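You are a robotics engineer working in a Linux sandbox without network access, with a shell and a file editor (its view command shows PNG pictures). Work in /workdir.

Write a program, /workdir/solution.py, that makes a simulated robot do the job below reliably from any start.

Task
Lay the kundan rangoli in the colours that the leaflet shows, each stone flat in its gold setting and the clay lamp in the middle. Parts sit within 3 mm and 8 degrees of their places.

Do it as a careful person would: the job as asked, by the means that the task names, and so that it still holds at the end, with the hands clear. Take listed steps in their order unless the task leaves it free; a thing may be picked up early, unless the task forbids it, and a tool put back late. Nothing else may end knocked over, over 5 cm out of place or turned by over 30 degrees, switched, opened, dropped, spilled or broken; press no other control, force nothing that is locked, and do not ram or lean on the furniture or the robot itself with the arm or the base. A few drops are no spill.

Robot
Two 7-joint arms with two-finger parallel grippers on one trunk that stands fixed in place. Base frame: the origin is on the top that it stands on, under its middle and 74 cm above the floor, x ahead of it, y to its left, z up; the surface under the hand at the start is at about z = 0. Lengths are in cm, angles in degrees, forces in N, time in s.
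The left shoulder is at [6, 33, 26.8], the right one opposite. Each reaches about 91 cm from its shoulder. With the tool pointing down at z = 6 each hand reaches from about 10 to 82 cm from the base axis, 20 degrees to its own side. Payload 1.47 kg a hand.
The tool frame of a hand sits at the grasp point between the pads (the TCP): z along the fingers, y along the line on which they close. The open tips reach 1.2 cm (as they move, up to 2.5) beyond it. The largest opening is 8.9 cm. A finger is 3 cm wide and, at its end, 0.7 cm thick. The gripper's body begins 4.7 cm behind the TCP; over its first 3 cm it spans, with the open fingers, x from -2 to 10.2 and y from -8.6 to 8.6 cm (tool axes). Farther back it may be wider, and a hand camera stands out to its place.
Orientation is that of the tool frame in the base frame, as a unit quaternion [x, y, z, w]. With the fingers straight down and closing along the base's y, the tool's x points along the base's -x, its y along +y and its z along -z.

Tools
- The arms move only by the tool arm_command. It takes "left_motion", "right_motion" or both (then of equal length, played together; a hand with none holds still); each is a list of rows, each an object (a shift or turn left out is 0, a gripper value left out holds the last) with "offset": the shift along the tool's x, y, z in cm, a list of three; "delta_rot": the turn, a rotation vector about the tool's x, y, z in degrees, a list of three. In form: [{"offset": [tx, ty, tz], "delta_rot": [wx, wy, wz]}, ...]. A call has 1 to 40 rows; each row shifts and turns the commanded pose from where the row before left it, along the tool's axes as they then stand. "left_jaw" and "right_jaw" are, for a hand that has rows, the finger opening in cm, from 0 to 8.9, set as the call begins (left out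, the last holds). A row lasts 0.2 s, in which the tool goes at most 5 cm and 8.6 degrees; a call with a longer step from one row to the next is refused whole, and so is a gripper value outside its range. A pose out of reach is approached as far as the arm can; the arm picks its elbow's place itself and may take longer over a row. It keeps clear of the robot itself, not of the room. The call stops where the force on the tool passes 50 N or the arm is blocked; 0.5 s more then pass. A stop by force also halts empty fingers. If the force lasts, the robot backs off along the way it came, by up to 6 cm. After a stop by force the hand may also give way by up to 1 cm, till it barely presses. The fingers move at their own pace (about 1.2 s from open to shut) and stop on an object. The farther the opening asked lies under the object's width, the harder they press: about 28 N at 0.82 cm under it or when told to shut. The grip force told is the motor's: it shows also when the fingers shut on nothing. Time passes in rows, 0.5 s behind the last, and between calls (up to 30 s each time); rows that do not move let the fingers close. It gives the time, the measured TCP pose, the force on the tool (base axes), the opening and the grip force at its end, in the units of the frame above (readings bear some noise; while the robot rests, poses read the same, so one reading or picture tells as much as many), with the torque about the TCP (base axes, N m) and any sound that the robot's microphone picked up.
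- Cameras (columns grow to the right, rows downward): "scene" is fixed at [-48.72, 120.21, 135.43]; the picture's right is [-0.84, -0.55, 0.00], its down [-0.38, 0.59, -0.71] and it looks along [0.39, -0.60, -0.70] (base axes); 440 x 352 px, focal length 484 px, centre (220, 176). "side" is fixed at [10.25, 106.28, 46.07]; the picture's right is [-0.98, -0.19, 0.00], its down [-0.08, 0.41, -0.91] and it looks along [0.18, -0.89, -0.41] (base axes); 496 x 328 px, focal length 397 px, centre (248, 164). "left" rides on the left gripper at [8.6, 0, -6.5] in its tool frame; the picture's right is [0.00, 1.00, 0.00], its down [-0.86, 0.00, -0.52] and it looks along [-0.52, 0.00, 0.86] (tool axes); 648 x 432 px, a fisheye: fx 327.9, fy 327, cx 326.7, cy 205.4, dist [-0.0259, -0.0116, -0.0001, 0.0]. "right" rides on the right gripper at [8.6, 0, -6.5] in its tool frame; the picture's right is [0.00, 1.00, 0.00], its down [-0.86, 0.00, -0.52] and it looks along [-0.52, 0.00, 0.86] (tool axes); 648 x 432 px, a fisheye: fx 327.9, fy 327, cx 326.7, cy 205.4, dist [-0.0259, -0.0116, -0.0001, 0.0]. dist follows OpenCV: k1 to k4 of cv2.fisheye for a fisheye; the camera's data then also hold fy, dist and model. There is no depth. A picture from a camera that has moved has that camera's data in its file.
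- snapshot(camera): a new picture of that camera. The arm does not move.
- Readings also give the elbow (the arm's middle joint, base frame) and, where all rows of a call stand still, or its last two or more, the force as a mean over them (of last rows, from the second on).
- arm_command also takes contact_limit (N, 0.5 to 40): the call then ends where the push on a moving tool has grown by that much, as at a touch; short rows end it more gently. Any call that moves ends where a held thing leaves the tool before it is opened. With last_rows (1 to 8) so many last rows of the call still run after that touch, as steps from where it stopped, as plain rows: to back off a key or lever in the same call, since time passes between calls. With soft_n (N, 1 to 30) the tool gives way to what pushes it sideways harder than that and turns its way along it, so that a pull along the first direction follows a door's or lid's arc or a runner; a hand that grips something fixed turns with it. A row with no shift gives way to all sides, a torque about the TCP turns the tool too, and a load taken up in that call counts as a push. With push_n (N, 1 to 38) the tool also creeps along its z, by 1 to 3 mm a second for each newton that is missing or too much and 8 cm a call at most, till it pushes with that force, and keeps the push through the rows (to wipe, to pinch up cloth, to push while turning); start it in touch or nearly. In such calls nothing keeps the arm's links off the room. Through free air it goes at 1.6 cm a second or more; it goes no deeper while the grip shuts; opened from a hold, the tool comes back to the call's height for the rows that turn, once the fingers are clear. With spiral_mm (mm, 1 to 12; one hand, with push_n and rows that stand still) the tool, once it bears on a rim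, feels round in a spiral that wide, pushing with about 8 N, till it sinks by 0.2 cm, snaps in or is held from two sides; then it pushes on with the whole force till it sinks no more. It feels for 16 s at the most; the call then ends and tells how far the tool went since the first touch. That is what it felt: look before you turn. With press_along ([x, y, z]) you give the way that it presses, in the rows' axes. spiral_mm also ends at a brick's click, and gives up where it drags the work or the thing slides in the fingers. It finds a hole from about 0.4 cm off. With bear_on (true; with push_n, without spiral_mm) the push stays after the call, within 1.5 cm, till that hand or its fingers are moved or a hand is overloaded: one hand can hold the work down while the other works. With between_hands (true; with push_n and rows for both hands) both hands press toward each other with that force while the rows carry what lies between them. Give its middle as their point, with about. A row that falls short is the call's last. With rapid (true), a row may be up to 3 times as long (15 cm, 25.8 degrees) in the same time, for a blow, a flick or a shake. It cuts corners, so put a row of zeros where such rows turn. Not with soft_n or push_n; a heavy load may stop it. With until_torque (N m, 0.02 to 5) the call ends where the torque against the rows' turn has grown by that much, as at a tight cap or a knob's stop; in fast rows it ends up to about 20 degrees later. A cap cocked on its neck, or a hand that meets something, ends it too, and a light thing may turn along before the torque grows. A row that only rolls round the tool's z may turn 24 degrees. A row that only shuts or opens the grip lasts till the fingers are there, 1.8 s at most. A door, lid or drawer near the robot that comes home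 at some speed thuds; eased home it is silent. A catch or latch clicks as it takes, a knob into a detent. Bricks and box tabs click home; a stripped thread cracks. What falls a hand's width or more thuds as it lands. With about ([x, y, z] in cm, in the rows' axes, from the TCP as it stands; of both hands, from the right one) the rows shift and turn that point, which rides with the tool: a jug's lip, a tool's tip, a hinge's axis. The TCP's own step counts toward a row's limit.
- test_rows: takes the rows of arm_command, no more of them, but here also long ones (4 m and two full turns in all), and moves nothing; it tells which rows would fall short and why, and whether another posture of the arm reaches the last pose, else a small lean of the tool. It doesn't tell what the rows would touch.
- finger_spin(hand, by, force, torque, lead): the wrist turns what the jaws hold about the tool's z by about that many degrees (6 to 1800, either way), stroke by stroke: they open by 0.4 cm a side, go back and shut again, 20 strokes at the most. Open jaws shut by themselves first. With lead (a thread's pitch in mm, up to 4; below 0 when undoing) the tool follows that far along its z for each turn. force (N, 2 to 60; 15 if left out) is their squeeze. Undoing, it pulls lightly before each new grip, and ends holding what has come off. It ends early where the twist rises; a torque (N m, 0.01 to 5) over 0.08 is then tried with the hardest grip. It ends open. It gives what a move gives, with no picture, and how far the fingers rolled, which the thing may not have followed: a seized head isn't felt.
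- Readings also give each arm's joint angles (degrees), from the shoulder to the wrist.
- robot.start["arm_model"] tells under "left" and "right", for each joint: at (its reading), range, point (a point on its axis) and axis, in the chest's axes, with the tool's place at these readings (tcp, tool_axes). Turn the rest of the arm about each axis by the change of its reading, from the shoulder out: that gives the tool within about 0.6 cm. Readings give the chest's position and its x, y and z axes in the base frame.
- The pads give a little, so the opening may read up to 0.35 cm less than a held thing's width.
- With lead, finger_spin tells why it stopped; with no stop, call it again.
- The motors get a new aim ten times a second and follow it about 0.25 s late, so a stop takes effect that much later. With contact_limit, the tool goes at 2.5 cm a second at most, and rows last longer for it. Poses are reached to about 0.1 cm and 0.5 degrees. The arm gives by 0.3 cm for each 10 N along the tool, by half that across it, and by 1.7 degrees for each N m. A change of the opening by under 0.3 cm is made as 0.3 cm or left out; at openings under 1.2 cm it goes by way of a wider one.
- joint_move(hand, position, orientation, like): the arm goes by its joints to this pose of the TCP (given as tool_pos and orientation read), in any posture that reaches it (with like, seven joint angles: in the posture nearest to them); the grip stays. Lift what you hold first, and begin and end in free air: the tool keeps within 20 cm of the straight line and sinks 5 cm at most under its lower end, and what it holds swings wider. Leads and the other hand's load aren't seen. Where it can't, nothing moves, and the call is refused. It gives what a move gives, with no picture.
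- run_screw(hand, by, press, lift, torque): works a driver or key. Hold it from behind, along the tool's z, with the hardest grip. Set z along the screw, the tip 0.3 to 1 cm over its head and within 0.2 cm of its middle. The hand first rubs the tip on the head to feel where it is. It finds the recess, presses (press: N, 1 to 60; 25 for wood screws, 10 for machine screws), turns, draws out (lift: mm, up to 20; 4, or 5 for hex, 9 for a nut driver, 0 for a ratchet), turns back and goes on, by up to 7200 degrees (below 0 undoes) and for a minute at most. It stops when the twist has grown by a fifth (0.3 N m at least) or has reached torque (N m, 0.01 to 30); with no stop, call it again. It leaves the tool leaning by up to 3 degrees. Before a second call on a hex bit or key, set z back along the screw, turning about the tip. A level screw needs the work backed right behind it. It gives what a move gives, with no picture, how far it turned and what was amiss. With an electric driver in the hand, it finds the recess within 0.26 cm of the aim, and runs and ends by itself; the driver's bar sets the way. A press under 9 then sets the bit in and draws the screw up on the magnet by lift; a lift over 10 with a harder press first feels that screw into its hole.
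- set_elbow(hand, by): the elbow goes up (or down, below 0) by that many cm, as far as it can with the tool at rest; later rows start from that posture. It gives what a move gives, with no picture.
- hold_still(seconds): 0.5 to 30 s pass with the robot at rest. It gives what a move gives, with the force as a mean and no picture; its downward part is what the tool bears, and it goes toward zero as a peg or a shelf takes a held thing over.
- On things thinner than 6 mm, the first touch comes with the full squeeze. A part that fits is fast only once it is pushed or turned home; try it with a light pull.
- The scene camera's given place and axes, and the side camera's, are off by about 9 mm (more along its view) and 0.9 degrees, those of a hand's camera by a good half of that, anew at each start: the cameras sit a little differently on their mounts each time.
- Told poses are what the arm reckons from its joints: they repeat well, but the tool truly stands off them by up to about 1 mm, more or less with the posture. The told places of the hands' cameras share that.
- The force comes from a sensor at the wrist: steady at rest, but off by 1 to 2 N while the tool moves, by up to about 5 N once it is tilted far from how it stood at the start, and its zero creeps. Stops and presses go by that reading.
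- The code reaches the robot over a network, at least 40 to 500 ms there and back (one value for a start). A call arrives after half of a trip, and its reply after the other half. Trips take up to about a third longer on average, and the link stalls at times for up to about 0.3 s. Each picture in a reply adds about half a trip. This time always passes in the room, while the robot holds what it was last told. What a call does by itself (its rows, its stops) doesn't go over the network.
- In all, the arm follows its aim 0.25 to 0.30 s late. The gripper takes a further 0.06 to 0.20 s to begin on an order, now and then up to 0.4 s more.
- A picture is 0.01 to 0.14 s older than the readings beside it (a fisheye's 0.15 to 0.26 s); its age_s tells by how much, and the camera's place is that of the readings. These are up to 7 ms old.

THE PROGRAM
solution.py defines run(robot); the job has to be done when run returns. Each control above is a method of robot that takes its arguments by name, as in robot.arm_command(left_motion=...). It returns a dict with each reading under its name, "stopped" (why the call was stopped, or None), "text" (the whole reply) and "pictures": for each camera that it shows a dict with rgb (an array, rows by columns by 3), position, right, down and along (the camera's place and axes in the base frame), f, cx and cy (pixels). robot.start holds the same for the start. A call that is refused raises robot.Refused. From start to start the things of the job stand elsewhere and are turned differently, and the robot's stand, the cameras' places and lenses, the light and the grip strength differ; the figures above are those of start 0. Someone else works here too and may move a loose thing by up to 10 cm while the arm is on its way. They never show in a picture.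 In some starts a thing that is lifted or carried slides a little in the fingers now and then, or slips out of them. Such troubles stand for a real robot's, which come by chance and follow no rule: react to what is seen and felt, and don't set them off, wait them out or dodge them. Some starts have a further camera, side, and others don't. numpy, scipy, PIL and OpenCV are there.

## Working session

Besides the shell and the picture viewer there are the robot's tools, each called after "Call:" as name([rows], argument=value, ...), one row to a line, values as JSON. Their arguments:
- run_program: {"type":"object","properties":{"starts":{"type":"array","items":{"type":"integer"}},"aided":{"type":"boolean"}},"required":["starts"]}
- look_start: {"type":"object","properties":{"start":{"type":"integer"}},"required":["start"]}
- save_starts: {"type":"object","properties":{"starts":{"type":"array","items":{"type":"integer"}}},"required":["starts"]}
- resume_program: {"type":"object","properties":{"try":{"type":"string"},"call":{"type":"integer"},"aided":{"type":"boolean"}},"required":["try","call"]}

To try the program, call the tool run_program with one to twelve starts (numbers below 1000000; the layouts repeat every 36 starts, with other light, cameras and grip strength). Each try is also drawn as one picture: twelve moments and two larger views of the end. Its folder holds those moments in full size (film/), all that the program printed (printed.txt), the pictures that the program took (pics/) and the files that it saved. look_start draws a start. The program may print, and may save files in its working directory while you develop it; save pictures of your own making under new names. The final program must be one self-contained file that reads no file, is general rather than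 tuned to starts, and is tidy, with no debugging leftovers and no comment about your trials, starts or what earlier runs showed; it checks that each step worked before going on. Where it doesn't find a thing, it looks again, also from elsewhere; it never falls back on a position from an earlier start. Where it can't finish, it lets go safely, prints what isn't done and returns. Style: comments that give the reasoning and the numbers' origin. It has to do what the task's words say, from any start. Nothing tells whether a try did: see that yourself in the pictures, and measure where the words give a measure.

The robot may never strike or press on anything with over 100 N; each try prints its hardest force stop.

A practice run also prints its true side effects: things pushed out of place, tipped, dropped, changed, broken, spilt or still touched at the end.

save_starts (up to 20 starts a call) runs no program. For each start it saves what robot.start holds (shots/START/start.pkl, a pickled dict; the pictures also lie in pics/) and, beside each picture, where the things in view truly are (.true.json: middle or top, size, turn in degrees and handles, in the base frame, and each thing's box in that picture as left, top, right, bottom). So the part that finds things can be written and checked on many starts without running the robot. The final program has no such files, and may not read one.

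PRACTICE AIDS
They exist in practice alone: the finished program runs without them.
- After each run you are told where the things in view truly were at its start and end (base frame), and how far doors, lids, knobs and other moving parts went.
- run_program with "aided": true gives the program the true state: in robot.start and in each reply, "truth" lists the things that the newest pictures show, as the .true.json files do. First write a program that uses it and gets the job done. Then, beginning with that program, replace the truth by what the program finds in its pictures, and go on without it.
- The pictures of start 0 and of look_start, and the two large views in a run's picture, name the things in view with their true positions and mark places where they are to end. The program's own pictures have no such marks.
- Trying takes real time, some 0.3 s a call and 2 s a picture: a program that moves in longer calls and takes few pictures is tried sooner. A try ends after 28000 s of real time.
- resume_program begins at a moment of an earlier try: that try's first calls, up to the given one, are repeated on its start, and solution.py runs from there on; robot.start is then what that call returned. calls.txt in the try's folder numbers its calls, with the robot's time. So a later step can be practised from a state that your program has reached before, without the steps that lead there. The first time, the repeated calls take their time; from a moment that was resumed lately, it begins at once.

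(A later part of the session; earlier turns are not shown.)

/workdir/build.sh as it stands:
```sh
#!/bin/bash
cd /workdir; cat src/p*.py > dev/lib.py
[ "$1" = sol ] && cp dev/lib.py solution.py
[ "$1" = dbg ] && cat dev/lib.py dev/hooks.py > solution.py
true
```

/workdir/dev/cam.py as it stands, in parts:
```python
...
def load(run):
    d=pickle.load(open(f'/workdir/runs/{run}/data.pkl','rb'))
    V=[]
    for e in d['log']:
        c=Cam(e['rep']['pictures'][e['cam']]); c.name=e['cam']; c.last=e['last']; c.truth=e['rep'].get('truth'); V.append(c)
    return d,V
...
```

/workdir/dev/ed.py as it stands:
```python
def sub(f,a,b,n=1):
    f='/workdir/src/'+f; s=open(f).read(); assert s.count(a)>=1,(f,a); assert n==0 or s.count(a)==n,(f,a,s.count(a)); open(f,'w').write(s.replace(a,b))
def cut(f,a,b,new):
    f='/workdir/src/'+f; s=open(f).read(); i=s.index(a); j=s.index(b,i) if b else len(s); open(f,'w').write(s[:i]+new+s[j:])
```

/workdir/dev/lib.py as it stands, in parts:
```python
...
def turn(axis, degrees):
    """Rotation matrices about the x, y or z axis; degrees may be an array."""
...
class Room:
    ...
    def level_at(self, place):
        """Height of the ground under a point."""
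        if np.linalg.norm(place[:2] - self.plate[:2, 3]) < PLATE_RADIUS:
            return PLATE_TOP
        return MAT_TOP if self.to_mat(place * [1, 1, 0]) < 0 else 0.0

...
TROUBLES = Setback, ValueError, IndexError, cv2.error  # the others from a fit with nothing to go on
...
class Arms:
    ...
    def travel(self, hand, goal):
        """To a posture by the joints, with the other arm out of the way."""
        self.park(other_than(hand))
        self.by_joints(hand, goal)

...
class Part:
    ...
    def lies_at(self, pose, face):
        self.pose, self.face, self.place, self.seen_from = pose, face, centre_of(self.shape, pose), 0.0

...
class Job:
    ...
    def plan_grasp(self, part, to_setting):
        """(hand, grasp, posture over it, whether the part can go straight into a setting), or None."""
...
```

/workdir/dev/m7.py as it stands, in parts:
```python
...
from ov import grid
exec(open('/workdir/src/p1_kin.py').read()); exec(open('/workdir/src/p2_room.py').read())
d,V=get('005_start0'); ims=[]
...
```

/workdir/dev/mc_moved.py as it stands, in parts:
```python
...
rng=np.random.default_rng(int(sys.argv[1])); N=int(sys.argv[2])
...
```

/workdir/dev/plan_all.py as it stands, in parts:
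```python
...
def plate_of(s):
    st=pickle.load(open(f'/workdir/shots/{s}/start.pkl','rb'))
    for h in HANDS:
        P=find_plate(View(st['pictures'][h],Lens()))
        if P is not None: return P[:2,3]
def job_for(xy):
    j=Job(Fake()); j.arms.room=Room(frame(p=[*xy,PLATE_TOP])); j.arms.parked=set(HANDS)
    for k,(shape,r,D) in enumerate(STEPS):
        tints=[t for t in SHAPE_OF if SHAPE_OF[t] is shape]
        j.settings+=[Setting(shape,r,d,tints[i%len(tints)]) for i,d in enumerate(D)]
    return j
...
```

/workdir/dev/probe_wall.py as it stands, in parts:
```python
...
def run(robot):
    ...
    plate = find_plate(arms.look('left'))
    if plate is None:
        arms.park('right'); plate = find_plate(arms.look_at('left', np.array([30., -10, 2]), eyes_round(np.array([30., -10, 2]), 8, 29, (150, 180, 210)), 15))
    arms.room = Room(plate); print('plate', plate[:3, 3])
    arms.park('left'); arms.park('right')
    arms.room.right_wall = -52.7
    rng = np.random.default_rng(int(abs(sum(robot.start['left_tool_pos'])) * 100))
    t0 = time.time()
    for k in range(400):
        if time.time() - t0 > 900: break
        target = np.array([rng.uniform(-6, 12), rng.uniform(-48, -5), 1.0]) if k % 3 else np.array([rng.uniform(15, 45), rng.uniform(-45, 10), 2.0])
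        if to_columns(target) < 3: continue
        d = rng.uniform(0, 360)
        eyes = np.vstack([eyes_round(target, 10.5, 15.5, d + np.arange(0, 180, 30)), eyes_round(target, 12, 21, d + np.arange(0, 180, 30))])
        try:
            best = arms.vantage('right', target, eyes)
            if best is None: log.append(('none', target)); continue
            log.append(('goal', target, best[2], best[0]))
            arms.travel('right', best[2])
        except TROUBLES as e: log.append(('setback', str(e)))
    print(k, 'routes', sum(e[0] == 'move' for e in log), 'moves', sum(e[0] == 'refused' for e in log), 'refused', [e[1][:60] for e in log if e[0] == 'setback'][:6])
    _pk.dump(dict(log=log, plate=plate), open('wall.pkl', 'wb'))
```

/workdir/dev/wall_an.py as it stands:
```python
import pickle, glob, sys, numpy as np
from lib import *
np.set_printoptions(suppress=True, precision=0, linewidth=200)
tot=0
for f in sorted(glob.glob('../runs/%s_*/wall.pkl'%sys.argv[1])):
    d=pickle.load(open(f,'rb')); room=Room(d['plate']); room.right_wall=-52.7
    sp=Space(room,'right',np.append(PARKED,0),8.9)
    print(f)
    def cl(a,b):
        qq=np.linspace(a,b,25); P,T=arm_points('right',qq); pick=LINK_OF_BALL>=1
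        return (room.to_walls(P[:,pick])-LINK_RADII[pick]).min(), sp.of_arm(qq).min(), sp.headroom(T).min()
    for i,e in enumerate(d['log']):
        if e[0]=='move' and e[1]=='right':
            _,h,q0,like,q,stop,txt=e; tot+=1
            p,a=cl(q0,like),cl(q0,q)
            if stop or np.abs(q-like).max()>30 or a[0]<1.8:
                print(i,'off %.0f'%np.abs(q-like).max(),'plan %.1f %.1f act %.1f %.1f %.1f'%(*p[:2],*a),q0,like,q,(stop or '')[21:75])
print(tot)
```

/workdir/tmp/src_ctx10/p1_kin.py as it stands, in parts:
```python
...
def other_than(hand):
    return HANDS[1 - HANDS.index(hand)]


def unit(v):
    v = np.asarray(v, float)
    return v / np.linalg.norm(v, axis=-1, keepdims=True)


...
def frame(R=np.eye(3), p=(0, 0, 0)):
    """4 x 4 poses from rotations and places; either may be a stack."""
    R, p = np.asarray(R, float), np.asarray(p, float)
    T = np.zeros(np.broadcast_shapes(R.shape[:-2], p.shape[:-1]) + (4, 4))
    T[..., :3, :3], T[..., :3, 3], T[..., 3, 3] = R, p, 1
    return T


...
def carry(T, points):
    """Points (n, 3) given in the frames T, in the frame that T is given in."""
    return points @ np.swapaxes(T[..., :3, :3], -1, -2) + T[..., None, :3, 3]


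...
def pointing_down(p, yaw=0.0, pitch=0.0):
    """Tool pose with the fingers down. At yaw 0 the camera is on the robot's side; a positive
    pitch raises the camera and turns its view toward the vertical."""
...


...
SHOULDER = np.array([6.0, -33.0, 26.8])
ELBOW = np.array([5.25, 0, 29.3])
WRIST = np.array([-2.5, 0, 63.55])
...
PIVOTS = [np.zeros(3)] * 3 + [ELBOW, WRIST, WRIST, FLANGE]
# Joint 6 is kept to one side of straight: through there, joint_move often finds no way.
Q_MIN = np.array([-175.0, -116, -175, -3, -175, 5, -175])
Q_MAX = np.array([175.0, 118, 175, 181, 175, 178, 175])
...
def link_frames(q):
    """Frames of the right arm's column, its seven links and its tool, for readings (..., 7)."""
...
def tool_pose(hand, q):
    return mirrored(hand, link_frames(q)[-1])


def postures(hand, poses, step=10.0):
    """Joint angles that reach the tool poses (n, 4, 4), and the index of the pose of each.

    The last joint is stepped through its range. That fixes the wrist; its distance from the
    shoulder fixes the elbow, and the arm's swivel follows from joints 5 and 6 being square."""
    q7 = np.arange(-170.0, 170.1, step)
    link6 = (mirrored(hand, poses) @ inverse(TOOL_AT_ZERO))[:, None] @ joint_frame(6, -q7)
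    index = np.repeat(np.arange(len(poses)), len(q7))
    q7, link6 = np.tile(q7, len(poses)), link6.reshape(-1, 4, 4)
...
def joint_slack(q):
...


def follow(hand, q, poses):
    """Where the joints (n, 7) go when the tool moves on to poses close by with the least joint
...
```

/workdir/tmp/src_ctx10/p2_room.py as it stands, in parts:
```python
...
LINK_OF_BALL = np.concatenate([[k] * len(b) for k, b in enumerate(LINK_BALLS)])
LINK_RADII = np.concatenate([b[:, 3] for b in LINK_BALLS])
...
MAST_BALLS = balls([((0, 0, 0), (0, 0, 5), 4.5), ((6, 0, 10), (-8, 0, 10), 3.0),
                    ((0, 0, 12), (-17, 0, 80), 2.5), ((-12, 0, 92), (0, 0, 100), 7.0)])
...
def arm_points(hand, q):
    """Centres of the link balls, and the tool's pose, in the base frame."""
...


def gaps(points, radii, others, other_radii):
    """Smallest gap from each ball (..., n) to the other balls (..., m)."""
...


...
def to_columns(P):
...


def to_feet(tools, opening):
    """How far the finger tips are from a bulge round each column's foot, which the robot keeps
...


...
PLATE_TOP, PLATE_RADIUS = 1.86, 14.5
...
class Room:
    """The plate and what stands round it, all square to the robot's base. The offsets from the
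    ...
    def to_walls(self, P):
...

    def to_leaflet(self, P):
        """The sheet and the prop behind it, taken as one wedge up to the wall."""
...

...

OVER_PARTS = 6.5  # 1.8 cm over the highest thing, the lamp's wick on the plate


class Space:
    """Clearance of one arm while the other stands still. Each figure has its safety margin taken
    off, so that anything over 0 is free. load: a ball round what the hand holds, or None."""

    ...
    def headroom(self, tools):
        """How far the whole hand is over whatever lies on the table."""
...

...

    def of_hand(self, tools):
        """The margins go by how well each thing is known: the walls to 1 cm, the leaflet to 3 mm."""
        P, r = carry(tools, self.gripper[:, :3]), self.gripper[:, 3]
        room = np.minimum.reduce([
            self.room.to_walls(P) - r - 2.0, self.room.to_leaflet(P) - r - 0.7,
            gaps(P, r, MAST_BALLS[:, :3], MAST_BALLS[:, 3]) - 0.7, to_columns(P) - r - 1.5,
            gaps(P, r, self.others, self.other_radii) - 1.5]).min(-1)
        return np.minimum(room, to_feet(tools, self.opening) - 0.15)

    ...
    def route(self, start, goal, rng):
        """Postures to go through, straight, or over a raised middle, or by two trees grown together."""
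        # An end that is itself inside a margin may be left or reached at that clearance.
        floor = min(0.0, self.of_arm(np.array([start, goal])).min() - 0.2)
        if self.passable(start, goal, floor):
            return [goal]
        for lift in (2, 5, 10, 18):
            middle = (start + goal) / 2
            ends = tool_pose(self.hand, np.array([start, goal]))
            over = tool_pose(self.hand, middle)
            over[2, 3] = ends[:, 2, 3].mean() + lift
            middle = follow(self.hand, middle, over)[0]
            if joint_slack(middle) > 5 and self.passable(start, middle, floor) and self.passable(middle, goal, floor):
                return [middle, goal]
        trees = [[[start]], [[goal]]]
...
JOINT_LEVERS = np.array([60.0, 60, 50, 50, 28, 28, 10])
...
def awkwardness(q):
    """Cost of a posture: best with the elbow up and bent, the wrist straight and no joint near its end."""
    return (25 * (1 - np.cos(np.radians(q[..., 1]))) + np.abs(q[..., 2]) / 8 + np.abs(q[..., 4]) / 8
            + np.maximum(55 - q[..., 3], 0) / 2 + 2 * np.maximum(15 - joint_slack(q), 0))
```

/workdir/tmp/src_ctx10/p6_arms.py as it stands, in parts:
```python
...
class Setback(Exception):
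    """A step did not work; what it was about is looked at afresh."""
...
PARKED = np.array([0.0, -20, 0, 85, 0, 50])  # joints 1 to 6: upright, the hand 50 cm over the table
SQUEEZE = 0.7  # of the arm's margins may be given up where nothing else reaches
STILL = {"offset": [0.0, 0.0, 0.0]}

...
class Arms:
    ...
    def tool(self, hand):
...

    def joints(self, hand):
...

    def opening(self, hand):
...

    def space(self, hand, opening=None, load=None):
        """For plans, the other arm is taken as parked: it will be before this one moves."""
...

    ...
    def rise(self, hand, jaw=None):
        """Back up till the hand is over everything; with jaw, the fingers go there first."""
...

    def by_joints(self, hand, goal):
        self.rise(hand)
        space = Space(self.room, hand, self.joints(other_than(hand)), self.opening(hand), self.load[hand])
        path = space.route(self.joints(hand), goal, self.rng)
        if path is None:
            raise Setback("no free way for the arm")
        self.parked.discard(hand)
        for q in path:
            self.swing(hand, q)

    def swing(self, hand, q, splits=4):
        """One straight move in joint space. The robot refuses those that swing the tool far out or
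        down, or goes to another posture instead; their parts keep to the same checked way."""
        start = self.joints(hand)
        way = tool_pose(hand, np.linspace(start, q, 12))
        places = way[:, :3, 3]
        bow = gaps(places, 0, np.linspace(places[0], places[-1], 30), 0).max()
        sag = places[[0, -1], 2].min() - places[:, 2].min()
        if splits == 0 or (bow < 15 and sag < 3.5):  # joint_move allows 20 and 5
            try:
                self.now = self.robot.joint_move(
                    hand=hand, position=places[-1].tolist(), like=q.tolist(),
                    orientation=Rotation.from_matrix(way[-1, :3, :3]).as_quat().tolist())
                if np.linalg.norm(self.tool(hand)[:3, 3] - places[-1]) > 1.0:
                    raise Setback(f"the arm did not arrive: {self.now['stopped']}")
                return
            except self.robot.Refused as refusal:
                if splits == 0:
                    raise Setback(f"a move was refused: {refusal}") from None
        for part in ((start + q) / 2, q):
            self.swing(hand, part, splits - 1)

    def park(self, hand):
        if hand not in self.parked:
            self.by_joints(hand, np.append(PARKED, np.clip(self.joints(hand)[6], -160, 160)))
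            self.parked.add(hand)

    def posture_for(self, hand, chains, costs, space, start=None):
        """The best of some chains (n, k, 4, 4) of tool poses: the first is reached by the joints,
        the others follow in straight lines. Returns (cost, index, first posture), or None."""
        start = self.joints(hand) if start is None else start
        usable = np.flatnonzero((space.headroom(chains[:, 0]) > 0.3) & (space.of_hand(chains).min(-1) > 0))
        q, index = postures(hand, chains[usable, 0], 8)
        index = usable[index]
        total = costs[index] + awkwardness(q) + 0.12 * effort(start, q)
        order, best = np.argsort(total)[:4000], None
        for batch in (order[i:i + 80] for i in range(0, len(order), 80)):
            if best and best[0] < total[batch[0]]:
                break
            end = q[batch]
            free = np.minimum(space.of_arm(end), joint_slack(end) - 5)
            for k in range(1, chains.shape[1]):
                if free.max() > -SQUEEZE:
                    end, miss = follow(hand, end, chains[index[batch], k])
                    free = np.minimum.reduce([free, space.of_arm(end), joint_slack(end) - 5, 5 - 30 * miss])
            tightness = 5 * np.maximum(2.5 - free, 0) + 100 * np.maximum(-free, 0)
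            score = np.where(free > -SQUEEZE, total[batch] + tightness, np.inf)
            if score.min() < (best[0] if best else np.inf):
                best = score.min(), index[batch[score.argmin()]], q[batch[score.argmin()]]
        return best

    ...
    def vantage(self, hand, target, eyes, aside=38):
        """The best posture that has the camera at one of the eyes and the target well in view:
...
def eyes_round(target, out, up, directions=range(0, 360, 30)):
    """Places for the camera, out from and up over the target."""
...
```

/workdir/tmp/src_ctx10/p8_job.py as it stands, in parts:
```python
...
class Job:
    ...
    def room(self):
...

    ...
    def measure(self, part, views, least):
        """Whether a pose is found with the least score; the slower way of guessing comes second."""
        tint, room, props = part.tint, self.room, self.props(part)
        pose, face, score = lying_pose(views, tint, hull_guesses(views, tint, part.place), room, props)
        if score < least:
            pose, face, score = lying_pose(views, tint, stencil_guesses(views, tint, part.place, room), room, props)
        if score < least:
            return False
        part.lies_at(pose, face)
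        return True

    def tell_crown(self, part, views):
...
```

```bash
cd /workdir/dev && cat mc_moved.py; python3 - <<'EOF'
from ed import *
sub('p1_kin.py','''def postures(hand, poses, step=10.0):''','''def elbow_heights(q):
    """The elbow's height, how far that is over the tool, and how far it is under the highest that
    a swivel about the line from shoulder to wrist would give."""
    frames = link_frames(q)
    elbow, wrist = (carry(frames[k], p[None])[..., 0, :] - SHOULDER for k, p in ((3, ELBOW), (5, WRIST)))
    line = unit(wrist)
    spoke = elbow - line * (elbow * line).sum(-1, keepdims=True)
    highest = np.linalg.norm(spoke, axis=-1) * np.linalg.norm(line[..., :2], axis=-1)
    height = elbow[..., 2] + SHOULDER[2]
    return height, height - frames[-1][..., 2, 3], highest - spoke[..., 2]


def postures(hand, poses, step=10.0):''')
sub('p2_room.py','''OVER_PARTS = 6.5  # 1.8 cm over the highest thing, the lamp's wick on the plate
''','''OVER_PARTS = 6.5  # 1.8 cm over the highest thing, the lamp's wick on the plate
SQUEEZE = 0.7     # of the arm's margins may be given up where nothing else reaches
# Unless the elbow ends well over the tool, joint_move keeps to the posture asked only if the elbow
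# sinks little and is about as high as it can be. Otherwise it goes to another, heedless of the room.
ELBOW_OVER, ELBOW_PLAY = 12.0, 2.5
''')
sub('p6_arms.py','''SQUEEZE = 0.7  # of the arm's margins may be given up where nothing else reaches
''','')
cut('p2_room.py','''    def of_hand(self, tools):''','''        for lift in (2, 5, 10, 18):''','''    def hand_gaps(self, tools):
        """The margins go by how well each thing is known: the walls to 1 cm, the leaflet to 3 mm."""
        P, r = carry(tools, self.gripper[:, :3]), self.gripper[:, 3]
        return np.concatenate([
            self.room.to_walls(P) - r - 2.0, self.room.to_leaflet(P) - r - 0.7,
            gaps(P, r, MAST_BALLS[:, :3], MAST_BALLS[:, 3]) - 0.7, to_columns(P) - r - 1.5,
            gaps(P, r, self.others, self.other_radii) - 1.5, to_feet(tools, self.opening)[..., None] - 0.15], -1)

    def arm_gaps(self, q):
        """One figure for each pair of a ball and a thing that it has to keep clear of."""
        points, tools = arm_points(self.hand, q)

        def links(first, last):
            pick = (LINK_OF_BALL >= first) & (LINK_OF_BALL <= last)
            return points[..., pick, :], LINK_RADII[pick]
        P, r = links(1, 6)
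        hand = carry(tools, self.hull[:, :3]), self.hull[:, 3]
        _, over, under = elbow_heights(q)
        return np.concatenate([
            self.room.to_walls(P) - r - 3.0, self.room.to_leaflet(P) - r - 2.0, P[..., 2] - r - OVER_PARTS,
            gaps(P, r, MAST_BALLS[:, :3], MAST_BALLS[:, 3]) - 2.0, gaps(P, r, self.others, self.other_radii) - 3.0,
            # Much nearer to itself than this, the arm refuses to go (by test_rows).
            gaps(*links(5, 6), *links(0, 2)) - 3.2, gaps(*links(4, 4), *links(0, 1)) - 0.5,
            gaps(*hand, *links(0, 1)) - 2.1, gaps(*hand, *links(2, 4)) - 1.2, self.hand_gaps(tools),
            3 * np.maximum(over - ELBOW_OVER, ELBOW_PLAY - under)[..., None]], -1)

    def of_arm(self, q):
        return self.arm_gaps(q).min(-1)

    def floor(self, start, goal):
        """The least gaps on a way. An end that is itself inside a margin may be left or reached at
        that depth, but only by the ball and the thing concerned."""
        ends = self.arm_gaps(np.array([start, goal])).min(0) - 0.2
        return np.minimum(ends, np.clip(ends.min(), -SQUEEZE, 0))

    def passable(self, a, b, floor, slack=0.0):
        q = np.linspace(a, b, int((np.abs(b - a) * JOINT_LEVERS).sum() / 170) + 3)  # steps of 3 cm
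        return self.headroom(tool_pose(self.hand, q)).min() >= -slack and (self.arm_gaps(q) >= floor - slack).all()

    def route(self, start, goal, floor, rng):
        """Postures to go through, straight, or over a raised middle, or by two trees grown together."""
        if self.passable(start, goal, floor):
            return [goal]
''')
sub('p6_arms.py','(space.of_hand(chains).min(-1) > 0)','(space.hand_gaps(chains).min((1, 2)) > 0)')
EOF
cd .. && ./build.sh && cd dev && cat > route_off.py <<'EOF'
"""offline: are goals routable? usage: route_off.py plate_y seed n"""
from plan_all import *
y=float(sys.argv[1]); rng=np.random.default_rng(int(sys.argv[2])); j=job_for((34.5,y)); arms=j.arms; arms.room.right_wall=y-69.7
np.set_printoptions(precision=0)
q=np.append(PARKED,0); n=fail=rrt=0; T=0
for k in range(int(sys.argv[3])):
    target=np.array([rng.uniform(-6,12),rng.uniform(-48,-5),1.0]) if k%3 else np.array([rng.uniform(15,45),rng.uniform(-45,10),2.0])
    if to_columns(target)<3: continue
    d=rng.uniform(0,360); eyes=np.vstack([eyes_round(target,10.5,15.5,d+np.arange(0,180,30)),eyes_round(target,12,21,d+np.arange(0,180,30))])
    arms.now['right_joint angles']=q
    b=arms.vantage('right',target,eyes)
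    if b is None: continue
    sp=arms.space('right'); t=time.time(); p=sp.route(q,b[2],sp.floor(q,b[2]),arms.rng); t=time.time()-t; n+=1; T+=t
    if p is None: fail+=1; print('FAIL',target[:2],q,b[2],'%.0fs'%t,flush=True)
    else:
        if len(p)>2 or abs(b[2][0])>110: print('  ok',len(p),target[:2],b[2],'%.0fs'%t,flush=True)
        q=b[2]
print(n,'fail',fail,'time %.0f'%T)
EOF
(python3 route_off.py 17 1 90 > ../tmp/r1.txt & python3 route_off.py -3 2 90 > ../tmp/r2.txt; wait); cat ../tmp/r1.txt ../tmp/r2.txt
```

```text
from plan_all import *
rng=np.random.default_rng(int(sys.argv[1])); N=int(sys.argv[2])
plates=pickle.load(open('/workdir/tmp/plates.pkl','rb'))
bad=[];n=0;t0=time.time()
while n<N:
    s=rng.choice(sorted(plates)); xy=np.array(plates[s]); j=job_for(xy)
    i=rng.integers(len(L[s])); t=L[s][i]
    c=np.array(t['centre'],float); a=rng.random()*2*np.pi; c[:2]+=rng.uniform(5,10)*np.array([np.cos(a),np.sin(a)])
    tint=SH[t['name'][:4]][i%2]; p=Part(tint,c,0)
    if not j.room.on_table(c) or np.linalg.norm(np.abs(c[:2])-[6,33])<6.3+p.shape.radius or np.linalg.norm(c[:2])<8 or np.linalg.norm(c[:2]-xy)<14.5+p.shape.radius or j.room.to_leaflet(c)<p.shape.radius: continue
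    p.lies_at(on_face(p.shape,0,rng.random()*360,c,j.room),0); j.parts.append(p); n+=1
    views=0
    for h in j.hands_for(p.place):
        eyes=np.vstack([eyes_round(p.place,10.5,15.5),eyes_round(p.place,12,21)])
        for k in range(2):
            b=j.arms.vantage(h,p.place,eyes)
            if b is None: break
            e=carry(tool_pose(h,b[2]),CAMERA_AT[None])[0]; eyes=eyes[unit(eyes-p.place)@unit(e-p.place)<np.cos(np.radians(42))]; views+=1
        if views>=2: break
    r=j.plan_grasp(p,True)
    if views<2 or r is None:
        print(s,xy.round(),p.shape.name,p.place[:2].round(1),'v',views,r and r[0],'rcol %.1f'%np.linalg.norm(np.abs(c[:2])-[6,33]),flush=True); bad.append((s,p.tint,p.pose))
print('n',n,'bad',len(bad),'%.0fs'%(time.time()-t0))
pickle.dump(bad,open(f'/workdir/tmp/bad{sys.argv[1]}.pkl','wb'))
  ok 3 [  2. -12.] [125. -21.  18. 157. -24.  51. 118.] 3s
  ok 3 [ 31. -43.] [ -8. -18.   3. 157.   1.  41.  54.] 2s
FAIL [ -3. -13.] [ 75. -15.  -6. 149. -15.  68. 158.] [127. -26.   8. 164.   5.  41.  70.] 3s
  ok 4 [ -6. -19.] [127. -23.   6. 162.   4.  40. 110.] 1s
FAIL [  9. -10.] [127. -23.   6. 162.   4.  40. 110.] [ 80. -23.  -3. 163.  -2.  40. 118.] 3s
  ok 4 [22. -3.] [ 64.  -9.  -3. 148.  -1.  41. -18.] 3s
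FAIL [ -2. -12.] [ -6. -10.  -0. 149.  -0.  41. -26.] [ 126.  -28.    1.  167.    1.   42. -154.] 3s
FAIL [ 1. -8.] [ 22.  -8.   4. 137.   1.  51.  86.] [128. -25.  13. 162. -29.  42. 102.] 3s
  ok 4 [-2. -9.] [104. -13.  41. 148. -21.  50. 118.] 2s
  ok 3 [24. 10.] [ 67.  10.   3. 126.  -1.  44. -50.] 1s
FAIL [-3. -7.] [ 58. -18.   0. 156.   0.  41.  78.] [134. -19.  16. 156. -29.  45. 110.] 3s
  ok 5 [ -6. -43.] [ 145.  -25.   34.  155.   37.   67. -146.] 4s
54 fail 5 time 32
  ok 1 [ -4. -22.] [117. -40.   9. 165.  -5.  61. 126.] 0s
  ok 1 [ -3. -46.] [155. -28.  61. 148.  12.  69. 142.] 0s
  ok 4 [ 35. -14.] [ 38. -16.   1. 144.   0.  52. -42.] 1s
  ok 2 [  2. -19.] [ 117.  -45.    3.  166.    2.   59. -122.] 0s
  ok 1 [ -2. -44.] [-118.  -21.  -18.  154.  -21.   69.  158.] 0s
  ok 3 [ -6. -12.] [127. -27.   1. 159.  -3.  63. -10.] 1s
  ok 3 [ 34. -17.] [ 31. -14.  -2. 153.  -1.  41. -10.] 1s
  ok 2 [ 3. -7.] [119. -18.  19. 151.  -5.  68. 158.] 1s
  ok 3 [ 36. -14.] [ 52. -13. -17. 141.  -5.  51.  -2.] 0s
  ok 3 [-5. -6.] [113. -28.  14. 166.   9.  42. 158.] 0s
  ok 2 [ -0. -46.] [154. -32.  67. 147.  18.  72. 142.] 0s
  ok 3 [ 26. -16.] [ 42. -22.   0. 160.   0.  42.  62.] 1s
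  ok 3 [-5. -6.] [113. -28.  14. 166.  10.  42. 158.] 0s
  ok 1 [ -2. -20.] [127. -50.  -1. 162.   1.  82.   6.] 0s
  ok 2 [  3. -19.] [ 119.  -44.   -4.  165.   -3.   58. -122.] 0s
  ok 2 [ -5. -12.] [126. -38.  -1. 162.  -1.  56.   6.] 2s
  ok 3 [15. -2.] [ 70. -17.  -0. 156.  -0.  41. 110.] 1s
  ok 2 [  3. -10.] [120. -25.  23. 157.   0.  70. 158.] 0s
  ok 2 [ -6. -10.] [132. -24.  -4. 164.  -2.  41.  30.] 1s
  ok 3 [ 20. -37.] [-13. -26.   2. 155. -10.  59. 134.] 1s
  ok 2 [ -5. -41.] [-110.  -16.  -22.  150.    7.   67. -154.] 0s
  ok 1 [ -4. -42.] [-142.  -27.   -3.  157.  -12.   59.  142.] 0s
72 fail 0 time 14
```

```bash
cd /workdir/dev && python3 - <<'EOF'
from ed import *
cut('p6_arms.py','''    def by_joints(self, hand, goal):''','''    def park(self, hand):''','''    def by_joints(self, hand, goal):
        """Along a checked route; a new one is planned if the arm does not keep to it."""
        space = Space(self.room, hand, self.joints(other_than(hand)), self.opening(hand), self.load[hand])
        self.parked.discard(hand)
        for _ in range(4):
            self.rise(hand)
            floor = space.floor(self.joints(hand), goal)
            path = space.route(self.joints(hand), goal, floor, self.rng)
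            if path and all(self.swing(hand, q, space, floor) for q in path):
                return
        raise Setback("no free way for the arm")

    def swing(self, hand, q, space, floor, splits=4):
        """One straight move in joint space; tells whether the arm got to that posture. Where the
        tool swings far out or down, or the elbow sinks, the robot refuses or goes to another
        posture. Such a move is made in parts, which keep to the same checked way."""
        start = self.joints(hand)
        if not space.passable(start, q, floor, 1.0):  # it seldom ends a move more than 1 cm off
            return False
        way = tool_pose(hand, np.linspace(start, q, 12))
        places = way[:, :3, 3]
        bow = gaps(places, 0, np.linspace(places[0], places[-1], 30), 0).max()
        sag = places[[0, -1], 2].min() - places[:, 2].min()
        heights, over, _ = elbow_heights(np.array([start, q]))
        gentle = over[1] > ELBOW_OVER or heights[0] - heights[1] < ELBOW_PLAY
        if splits == 0 or (bow < 15 and sag < 3.5 and gentle):  # joint_move allows 20 and 5
            try:
                self.now = self.robot.joint_move(
                    hand=hand, position=places[-1].tolist(), like=q.tolist(),
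                    orientation=Rotation.from_matrix(way[-1, :3, :3]).as_quat().tolist())
                if np.linalg.norm(self.tool(hand)[:3, 3] - places[-1]) > 1.0:
                    raise Setback(f"the arm did not arrive: {self.now['stopped']}")
                return abs(elbow_heights(self.joints(hand))[0] - heights[1]) < 2 * ELBOW_PLAY
            except self.robot.Refused:
                if splits == 0:
                    return False
        return all(self.swing(hand, part, space, floor, splits - 1) for part in ((start + q) / 2, q))

''')
sub('p2_room.py','''    """Cost of a posture: best with the elbow up and bent, the wrist straight and no joint near its end."""
    return (25 * (1 - np.cos(np.radians(q[..., 1]))) + np.abs(q[..., 2]) / 8 + np.abs(q[..., 4]) / 8
            + np.maximum(55 - q[..., 3], 0) / 2 + 2 * np.maximum(15 - joint_slack(q), 0))''','''    """Cost of a posture: best with the elbow up and bent, the wrist straight, no joint near its end,
    and the arm not turned in past the mast, where the way is narrow."""
    return (25 * (1 - np.cos(np.radians(q[..., 1]))) + np.abs(q[..., 2]) / 8 + np.abs(q[..., 4]) / 8
            + np.maximum(55 - q[..., 3], 0) / 2 + 2 * np.maximum(15 - joint_slack(q), 0)
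            + np.maximum(q[..., 0] - 95, 0))''')
EOF
cd .. && ./build.sh && cd dev && cat > rrt_t.py <<'EOF'
from plan_all import *
j=job_for((34.5,17)); arms=j.arms; arms.room.right_wall=-52.7
C=[([75,-15,-6,149,-15,68,158],[127,-26,8,164,5,41,70]),([127,-23,6,162,4,40,110],[80,-23,-3,163,-2,40,118]),([-6,-10,0,149,0,41,-26],[126,-28,1,167,1,42,-154]),
   ([22,-8,4,137,1,51,86],[128,-25,13,162,-29,42,102]),([58,-18,0,156,0,41,78],[134,-19,16,156,-29,45,110]),([145,-25,34,155,37,67,-146],[0,-20,0,85,0,50,0])]
for op in (4.0,8.9)[int(sys.argv[1]):int(sys.argv[1])+1]:
  for a,b in C:
    a,b=np.array(a,float),np.array(b,float); sp=arms.space('right',op); t=time.time()
    r=[sp.route(a,b,sp.floor(a,b),arms.rng) for _ in range(6)]
    print(op,'ends',sp.of_arm(np.array([a,b])).round(1),[p and len(p) for p in r],'%.1fs'%((time.time()-t)/6),flush=True)
    for p in r:
        if p: print('     ',[np.round(q).astype(int).tolist() for q in p[:-1]]); break
EOF
(python3 rrt_t.py 0 > ../tmp/r1.txt & python3 rrt_t.py 1 > ../tmp/r2.txt; wait); cat ../tmp/r1.txt; grep ends ../tmp/r2.txt
```

```text
4.0 ends [7.  2.6] [None, 4, 3, 5, 4, None] 2.3s
      [[111, -28, -26, 161, -84, 87, 121], [144, -27, -5, 173, -72, 94, 117], [148, -44, -2, 173, -31, 47, 113]]
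4.0 ends [3.  2.8] [4, None, None, 3, 4, 3] 2.6s
      [[166, -57, -6, 173, -49, 79, 83], [127, -27, -40, 173, -79, 100, 112], [120, -16, -47, 135, -15, 49, 105]]
4.0 ends [3.2 2.3] [2, None, None, None, None, 3] 2.5s
      [[107, -33, -6, 168, -19, 54, -140]]
4.0 ends [6.  2.6] [4, 3, 3, 3, 4, None] 2.5s
      [[65, -23, -4, 83, -52, 16, 81], [74, -2, 22, 6, -80, 13, 85], [79, -17, 54, 62, -52, 13, 56]]
4.0 ends [4.7 3.2] [4, None, None, 3, 3, None] 2.3s
      [[94, -32, -5, 159, -35, 38, 111], [90, -28, 4, 173, -42, 84, 115], [128, -9, 3, 158, -34, 92, 117]]
4.0 ends [2.  4.4] [4, None, None, None, 4, 4] 3.2s
      [[121, -34, 19, 97, 31, 94, -92], [75, -27, -14, 73, 7, 116, -53], [53, -17, 20, 110, 13, 57, -61]]
8.9 ends [7.  2.6] [None, 4, 4, 5, 4, None] 2.3s
8.9 ends [3.  3.8] [4, None, 3, 2, None, None] 2.3s
8.9 ends [3.2 2.3] [None, None, 6, 3, 4, 3] 2.9s
8.9 ends [6.  2.6] [3, None, 3, 4, None, 4] 2.5s
8.9 ends [4.7 3.2] [None, 3, None, None, 3, 5] 2.4s
8.9 ends [1.1 4.4] [5, 3, None, 4, 2, 3] 2.7s
```

```bash
cd /workdir/dev && python3 - <<'EOF'
from ed import *
sub('p1_kin.py','''# Joint 6 is kept to one side of straight: through there, joint_move often finds no way.
Q_MIN = np.array([-175.0, -116, -175, -3, -175, 5, -175])''','''# Joints 4 and 6 are kept to one side of straight: through there, joint_move often finds no way.
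Q_MIN = np.array([-175.0, -116, -175, 25, -175, 5, -175])''')
sub('p6_arms.py','''            if path and all(self.swing(hand, q, space, floor) for q in path):
                return
''','''            if path and all(self.swing(hand, q, space, floor) for q in path):
                reached, asked = arm_points(hand, np.array([self.joints(hand), goal]))[0][:, LINK_OF_BALL > 2]
                if np.linalg.norm(reached - asked, axis=1).max() < 6:  # the robot raises a low elbow a little
                    return
''')
sub('p6_arms.py','''                return abs(elbow_heights(self.joints(hand))[0] - heights[1]) < 2 * ELBOW_PLAY
''','''                return True
''')
sub('p6_arms.py','''        """One straight move in joint space; tells whether the arm got to that posture. Where the
        tool swings far out or down, or the elbow sinks, the robot refuses or goes to another
        posture. Such a move is made in parts, which keep to the same checked way."""''','''        """One straight move in joint space; tells whether it was made. Where the tool swings far
        out or down, or the elbow sinks, the robot refuses or goes to another posture. Such a move
        is made in parts, which keep to the same checked way."""''')
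EOF
cd .. && ./build.sh && cd dev && cat > park_t.py <<'EOF'
"""offline: first parks from all saved starts"""
from plan_all import *
import os
plates=pickle.load(open('/workdir/tmp/plates.pkl','rb')); out=[]
for s in sorted(map(int,os.listdir('/workdir/shots'))):
    st=pickle.load(open(f'/workdir/shots/{s}/start.pkl','rb')); xy=plates[s%36]
    true=Room(frame(p=[*xy,PLATE_TOP])); true.right_wall=xy[1]-69.7
    qr,ql=np.array(st['right_joint angles']),np.array(st['left_joint angles'])
    T=pointing_down([28,st['left_tool_pos'][1],34],0,15); T0=tool_pose('left',ql)
    for k in np.linspace(0,1,8)[1:]:
        ql=follow('left',ql,frame(Rotation.from_rotvec(k*Rotation.from_matrix(T[:3,:3]@T0[:3,:3].T).as_rotvec()).as_matrix()@T0[:3,:3],T0[:3,3]*(1-k)+k*T[:3,3]))[0]
    for name,room in (('found',Room(frame(p=[*xy,PLATE_TOP]))),('default',Room(frame(p=[30,0,PLATE_TOP])))):
        sp=Space(room,'right',ql,8.9); g=np.append(PARKED,np.clip(qr[6],-160,160)); fl=sp.floor(qr,g)
        p=sp.route(qr,g,fl,np.random.default_rng(0))
        if p is None: print(s,name,'NONE',qr,'%.1f'%fl.min()); continue
        way=np.vstack([np.linspace(a,b,30) for a,b in zip([qr]+p,p)]); P,_=arm_points('right',way); w=(true.to_walls(P)-LINK_RADII).min(1)
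        out.append((len(p),w[0]-w.min()))
        if len(p)>1 or (w.min()<3 and w[0]-w.min()>.3): print(s,name,len(p),'floor %.1f wall start %.1f min %.1f'%(fl.min(),w[0],w.min()),qr)
print(len(out))
EOF
python3 park_t.py | cut -c1-150 | tail -40
```

```text
1020 found 3 floor -2.3 wall start 1.6 min 1.6 [  89.1  -47.   -52.9  118.9  -35.8   93.3 -135.3]
1020 default 2 floor 0.0 wall start 1.6 min 1.6 [  89.1  -47.   -52.9  118.9  -35.8   93.3 -135.3]
1022 found 2 floor -2.8 wall start 1.1 min 1.1 [  71.6  -47.9  -39.6  126.4  -28.2   93.6 -139.3]
1022 default 2 floor 0.0 wall start 1.1 min 1.1 [  71.6  -47.9  -39.6  126.4  -28.2   93.6 -139.3]
1023 found 2 floor -3.7 wall start 0.2 min 0.2 [  69.8  -51.   -38.9  129.   -29.2   94.2 -139.4]
1023 default 2 floor 0.0 wall start 0.2 min 0.2 [  69.8  -51.   -38.9  129.   -29.2   94.2 -139.4]
1032 found 2 floor -2.3 wall start 5.6 min 5.6 [-79.7 -15.5  -8.  119.6  -2.2  75.6  93.2]
1032 default 2 floor -15.3 wall start 5.6 min 5.6 [-79.7 -15.5  -8.  119.6  -2.2  75.6  93.2]
1034 found 2 floor -2.4 wall start 5.5 min 5.5 [-87.9 -14.6  -0.9 125.2  -0.2  69.3  91.3]
1034 default 2 floor -15.4 wall start 5.5 min 5.5 [-87.9 -14.6  -0.9 125.2  -0.2  69.3  91.3]
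1040 found 2 floor -2.2 wall start 1.7 min 1.7 [  83.5  -19.4  -52.8  125.4  -16.8   67.5 -141.2]
1040 default 1 floor 0.0 wall start 1.7 min 1.4 [  83.5  -19.4  -52.8  125.4  -16.8   67.5 -141.2]
1043 found 2 floor -2.9 wall start 1.0 min 1.0 [  71.6  -48.5  -39.   125.3  -28.1   95.2 -139.4]
1043 default 2 floor 0.0 wall start 1.0 min 1.0 [  71.6  -48.5  -39.   125.3  -28.1   95.2 -139.4]
1045 found 2 floor -1.5 wall start 2.4 min 2.4 [  74.   -44.2  -40.   121.7  -26.8   94.4 -139.2]
1045 default 2 floor 0.0 wall start 2.4 min 2.4 [  74.   -44.2  -40.   121.7  -26.8   94.4 -139.2]
1051 found 2 floor -2.8 wall start 1.1 min 1.1 [  59.1  -48.9  -38.3  130.2  -27.8   91.6 -149.1]
1051 default 2 floor 0.0 wall start 1.1 min 1.1 [  59.1  -48.9  -38.3  130.2  -27.8   91.6 -149.1]
1054 found 2 floor -2.2 wall start 1.7 min 1.7 [  72.7  -45.9  -40.7  126.4  -28.    91.3 -139.1]
1054 default 2 floor 0.0 wall start 1.7 min 1.7 [  72.7  -45.9  -40.7  126.4  -28.    91.3 -139.1]
1055 default 2 floor 0.0 wall start -3.9 min -3.9 [  66.4  -44.7  -49.5  132.8  -32.8   81.5 -148. ]
1058 found 3 floor 0.0 wall start 23.4 min 17.4 [-92.  -67.   55.3 123.   51.1 103.1 133.2]
1058 default 3 floor 0.0 wall start 23.4 min 17.4 [-92.  -67.   55.3 123.   51.1 103.1 133.2]
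1059 found 2 floor -2.3 wall start 1.6 min 1.6 [  72.8  -45.5  -42.8  130.3  -29.1   86.8 -138.6]
1059 default 2 floor 0.0 wall start 1.6 min 1.6 [  72.8  -45.5  -42.8  130.3  -29.1   86.8 -138.6]
1068 found 2 floor -2.3 wall start 5.6 min 5.6 [-87.7 -15.2  -0.9 115.   -0.3  80.2  91.4]
1068 default 2 floor -15.3 wall start 5.6 min 5.6 [-87.7 -15.2  -0.9 115.   -0.3  80.2  91.4]
1070 found 2 floor -2.3 wall start 5.6 min 5.6 [-89.5 -14.9   0.6 124.    0.2  70.9  91.1]
1070 default 2 floor -15.3 wall start 5.6 min 5.6 [-89.5 -14.9   0.6 124.    0.2  70.9  91.1]
1077 found 2 floor -1.9 wall start 2.0 min 2.0 [  83.3  -19.2  -51.5  122.   -15.8   70.9 -141.4]
1077 default 1 floor 0.0 wall start 2.0 min 1.6 [  83.3  -19.2  -51.5  122.   -15.8   70.9 -141.4]
1170 default 2 floor 0.0 wall start 2.8 min 2.8 [  73.4  -42.4  -41.4  124.9  -26.5   89.5 -139.4]
1206 default 2 floor 0.0 wall start 2.2 min 2.2 [  73.6  -43.7  -43.4  129.6  -28.3   85.7 -138.4]
1242 found 2 floor -2.5 wall start 1.4 min 1.4 [  87.9  -47.2  -52.5  120.5  -35.6   92.4 -135.3]
1242 default 3 floor 0.0 wall start 1.4 min 1.4 [  87.9  -47.2  -52.5  120.5  -35.6   92.4 -135.3]
1314 found 2 floor -2.3 wall start 1.6 min 1.6 [  72.2  -45.7  -41.4  128.5  -28.4   89.1 -139. ]
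1314 default 2 floor 0.0 wall start 1.6 min 1.6 [  72.2  -45.7  -41.4  128.5  -28.4   89.1 -139. ]
1350 found 2 floor -1.2 wall start 2.7 min 2.7 [  74.5  -43.3  -40.3  121.7  -26.6   93.7 -139.1]
1350 default 2 floor 0.0 wall start 2.7 min 2.7 [  74.5  -43.3  -40.3  121.7  -26.6   93.7 -139.1]
272
```

```bash
cd /workdir/dev && python3 - <<'EOF'
from ed import *
sub('p2_room.py','''        that depth, but only by the ball and the thing concerned."""
        ends = self.arm_gaps(np.array([start, goal])).min(0) - 0.2
        return np.minimum(ends, np.clip(ends.min(), -SQUEEZE, 0))
''','''        that depth, but only by the ball and the thing concerned; and a low elbow may take its time
        to come up."""
        ends = self.arm_gaps(np.array([start, goal])).min(0) - 0.2
        floor = np.minimum(ends, np.clip(ends.min(), -SQUEEZE, 0))
        floor[-1] = min(floor[-1], -3 * elbow_heights(start)[2])
        return floor
''')
EOF
cd .. && ./build.sh && cd dev && python3 park_t.py | cut -c1-130 | tail -30; python3 - <<'EOF'
from plan_all import *
for s in (11,1055,1019):
    st=pickle.load(open(f'/workdir/shots/{s}/start.pkl','rb')); q=np.array(st['right_joint angles']); P,T=arm_points('right',q); y=P[:,1]-LINK_RADII; i=y.argmin()
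    print(s,plate_of(s),q,'link',LINK_OF_BALL[i],'y %.1f'%y[i],st['right_elbow'],T[:3,3])
EOF
```

```text
24 found 2 floor -2.3 wall start 5.5 min 5.5 [-86.7 -14.2  -1.9 127.2  -0.5  66.9  91.6]
24 default 2 floor -15.3 wall start 5.5 min 5.5 [-86.7 -14.2  -1.9 127.2  -0.5  66.9  91.6]
1032 found 2 floor -2.3 wall start 5.6 min 5.6 [-79.7 -15.5  -8.  119.6  -2.2  75.6  93.2]
1032 default 2 floor -15.3 wall start 5.6 min 5.6 [-79.7 -15.5  -8.  119.6  -2.2  75.6  93.2]
1034 found 2 floor -2.4 wall start 5.5 min 5.5 [-87.9 -14.6  -0.9 125.2  -0.2  69.3  91.3]
1034 default 2 floor -15.4 wall start 5.5 min 5.5 [-87.9 -14.6  -0.9 125.2  -0.2  69.3  91.3]
1040 found 2 floor -3.2 wall start 1.7 min 1.7 [  83.5  -19.4  -52.8  125.4  -16.8   67.5 -141.2]
1040 default 1 floor -3.2 wall start 1.7 min 1.4 [  83.5  -19.4  -52.8  125.4  -16.8   67.5 -141.2]
1068 found 2 floor -2.3 wall start 5.6 min 5.6 [-87.7 -15.2  -0.9 115.   -0.3  80.2  91.4]
1068 default 2 floor -15.3 wall start 5.6 min 5.6 [-87.7 -15.2  -0.9 115.   -0.3  80.2  91.4]
1070 found 2 floor -2.3 wall start 5.6 min 5.6 [-89.5 -14.9   0.6 124.    0.2  70.9  91.1]
1070 default 2 floor -15.3 wall start 5.6 min 5.6 [-89.5 -14.9   0.6 124.    0.2  70.9  91.1]
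1077 found 2 floor -3.1 wall start 2.0 min 2.0 [  83.3  -19.2  -51.5  122.   -15.8   70.9 -141.4]
1077 default 1 floor -3.1 wall start 2.0 min 1.6 [  83.3  -19.2  -51.5  122.   -15.8   70.9 -141.4]
272
11 None [  66.4  -53.4  -36.3  128.8  -28.6   97.6 -141.2] link 4 y -63.0 [0.51, -53.49, 47.7] [ 34.47 -30.99  34.19]
1055 None [  66.4  -44.7  -49.5  132.8  -32.8   81.5 -148. ] link 4 y -61.6 [2.4, -51.29, 50.0] [ 40.58 -32.31  26.73]
1019 [34.23  6.85] [  69.1  -39.2  -57.7  126.8  -33.    78.9 -154.6] link 4 y -60.6 [4.32, -49.91, 51.29] [ 44.43 -35.41  26.33]
```

```bash
cd /workdir && python3 - <<'EOF'
s=open('dev/probe_wall.py').read()
i=s.index("    for k in range(400):"); j=s.index("    print(k, 'routes'")
s=s[:i]+'''    hand = 'right' if int(abs(robot.start['left_tool_pos'][0]) * 100) % 4 else 'left'; print(hand)
    side = np.array([1, 1 if hand == 'right' else -1, 1]); job.hands_for = lambda place: [hand]
    for k in range(600):
        if time.time() - t0 > 1000: break
        target = side * (np.array([rng.uniform(-6, 14), rng.uniform(-48, -5), 1.0]) if k % 3 else np.array([rng.uniform(15, 45), rng.uniform(-45, 10), 2.0]))
        if to_columns(target) < 4: continue
        d = rng.uniform(0, 360)
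        eyes = np.vstack([eyes_round(target, 10.5, 15.5, d + np.arange(0, 180, 30)), eyes_round(target, 12, 21, d + np.arange(0, 180, 30))])
        try:
            if rng.random() < 0.6: best = arms.vantage(hand, target, eyes); best = best and best[2]
            else:
                p = Part(rng.choice(['red', 'blue', 'pink']), target, 0); T = frame(turn('z', d), target)
                T[2, 3] += arms.room.level_at(target) - carry(T, p.shape.corners)[:, 2].min(); p.lies_at(T, 0); job.parts = [p]
                best = job.plan_grasp(p, False); best = best and best[2]
            if best is None: log.append(('none', target)); continue
            log.append(('goal', target, best))
            arms.travel(hand, best)
        except TROUBLES as e: log.append(('setback', str(e)))
'''+s[j:]
open('dev/probe_wall.py','w').write(s)
s=open('dev/wall_an.py').read()
s=s.replace("    sp=Space(room,'right',np.append(PARKED,0),8.9)\n    print(f)\n","    h=d['log'][-1][1] if d['log'][-1][0]=='move' else [e for e in d['log'] if e[0]=='move'][-1][1]\n    sp=Space(room,h,np.append(PARKED,0),8.9); H=h; shown=0; L=d['log']\n    print(f,h,{k:sum(e[0]==k for e in L) for k in ('goal','move','refused','setback')})\n")
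s=s.replace("arm_points('right',qq)","arm_points(H,qq)").replace("e[1]=='right'","e[1]==H and i>3")
s=s.replace("            if stop or np.abs(q-like).max()>30 or a[0]<1.8:\n","            sh=np.linalg.norm(arm_points(H,q)[0]-arm_points(H,like)[0],axis=1)[LINK_OF_BALL>2].max()\n            if (stop or sh>4 or a[0]<1.8 or a[1]<-1.5) and shown<8:\n                shown+=1\n").replace("'off %.0f'%np.abs(q-like).max()","'shift %.0f'%sh").replace("sp.of_arm(qq).min()","sp.arm_gaps(qq)[:,:-1].min()")
open('dev/wall_an.py','w').write(s)
EOF
cat dev/lib.py dev/probe_wall.py > solution.py; python3 - <<'EOF'
import pickle
for s in (2,3,8,16,17,19,20,22,24,26): print(s,int(abs(pickle.load(open(f'/workdir/shots/{s}/start.pkl','rb'))['left_tool_pos'][0])*100)%4,end='; ')
EOF
```

```text
2 1; 3 2; 8 1; 16 3; 17 0; 19 1; 20 2; 22 3; 24 2; 26 1; 
```

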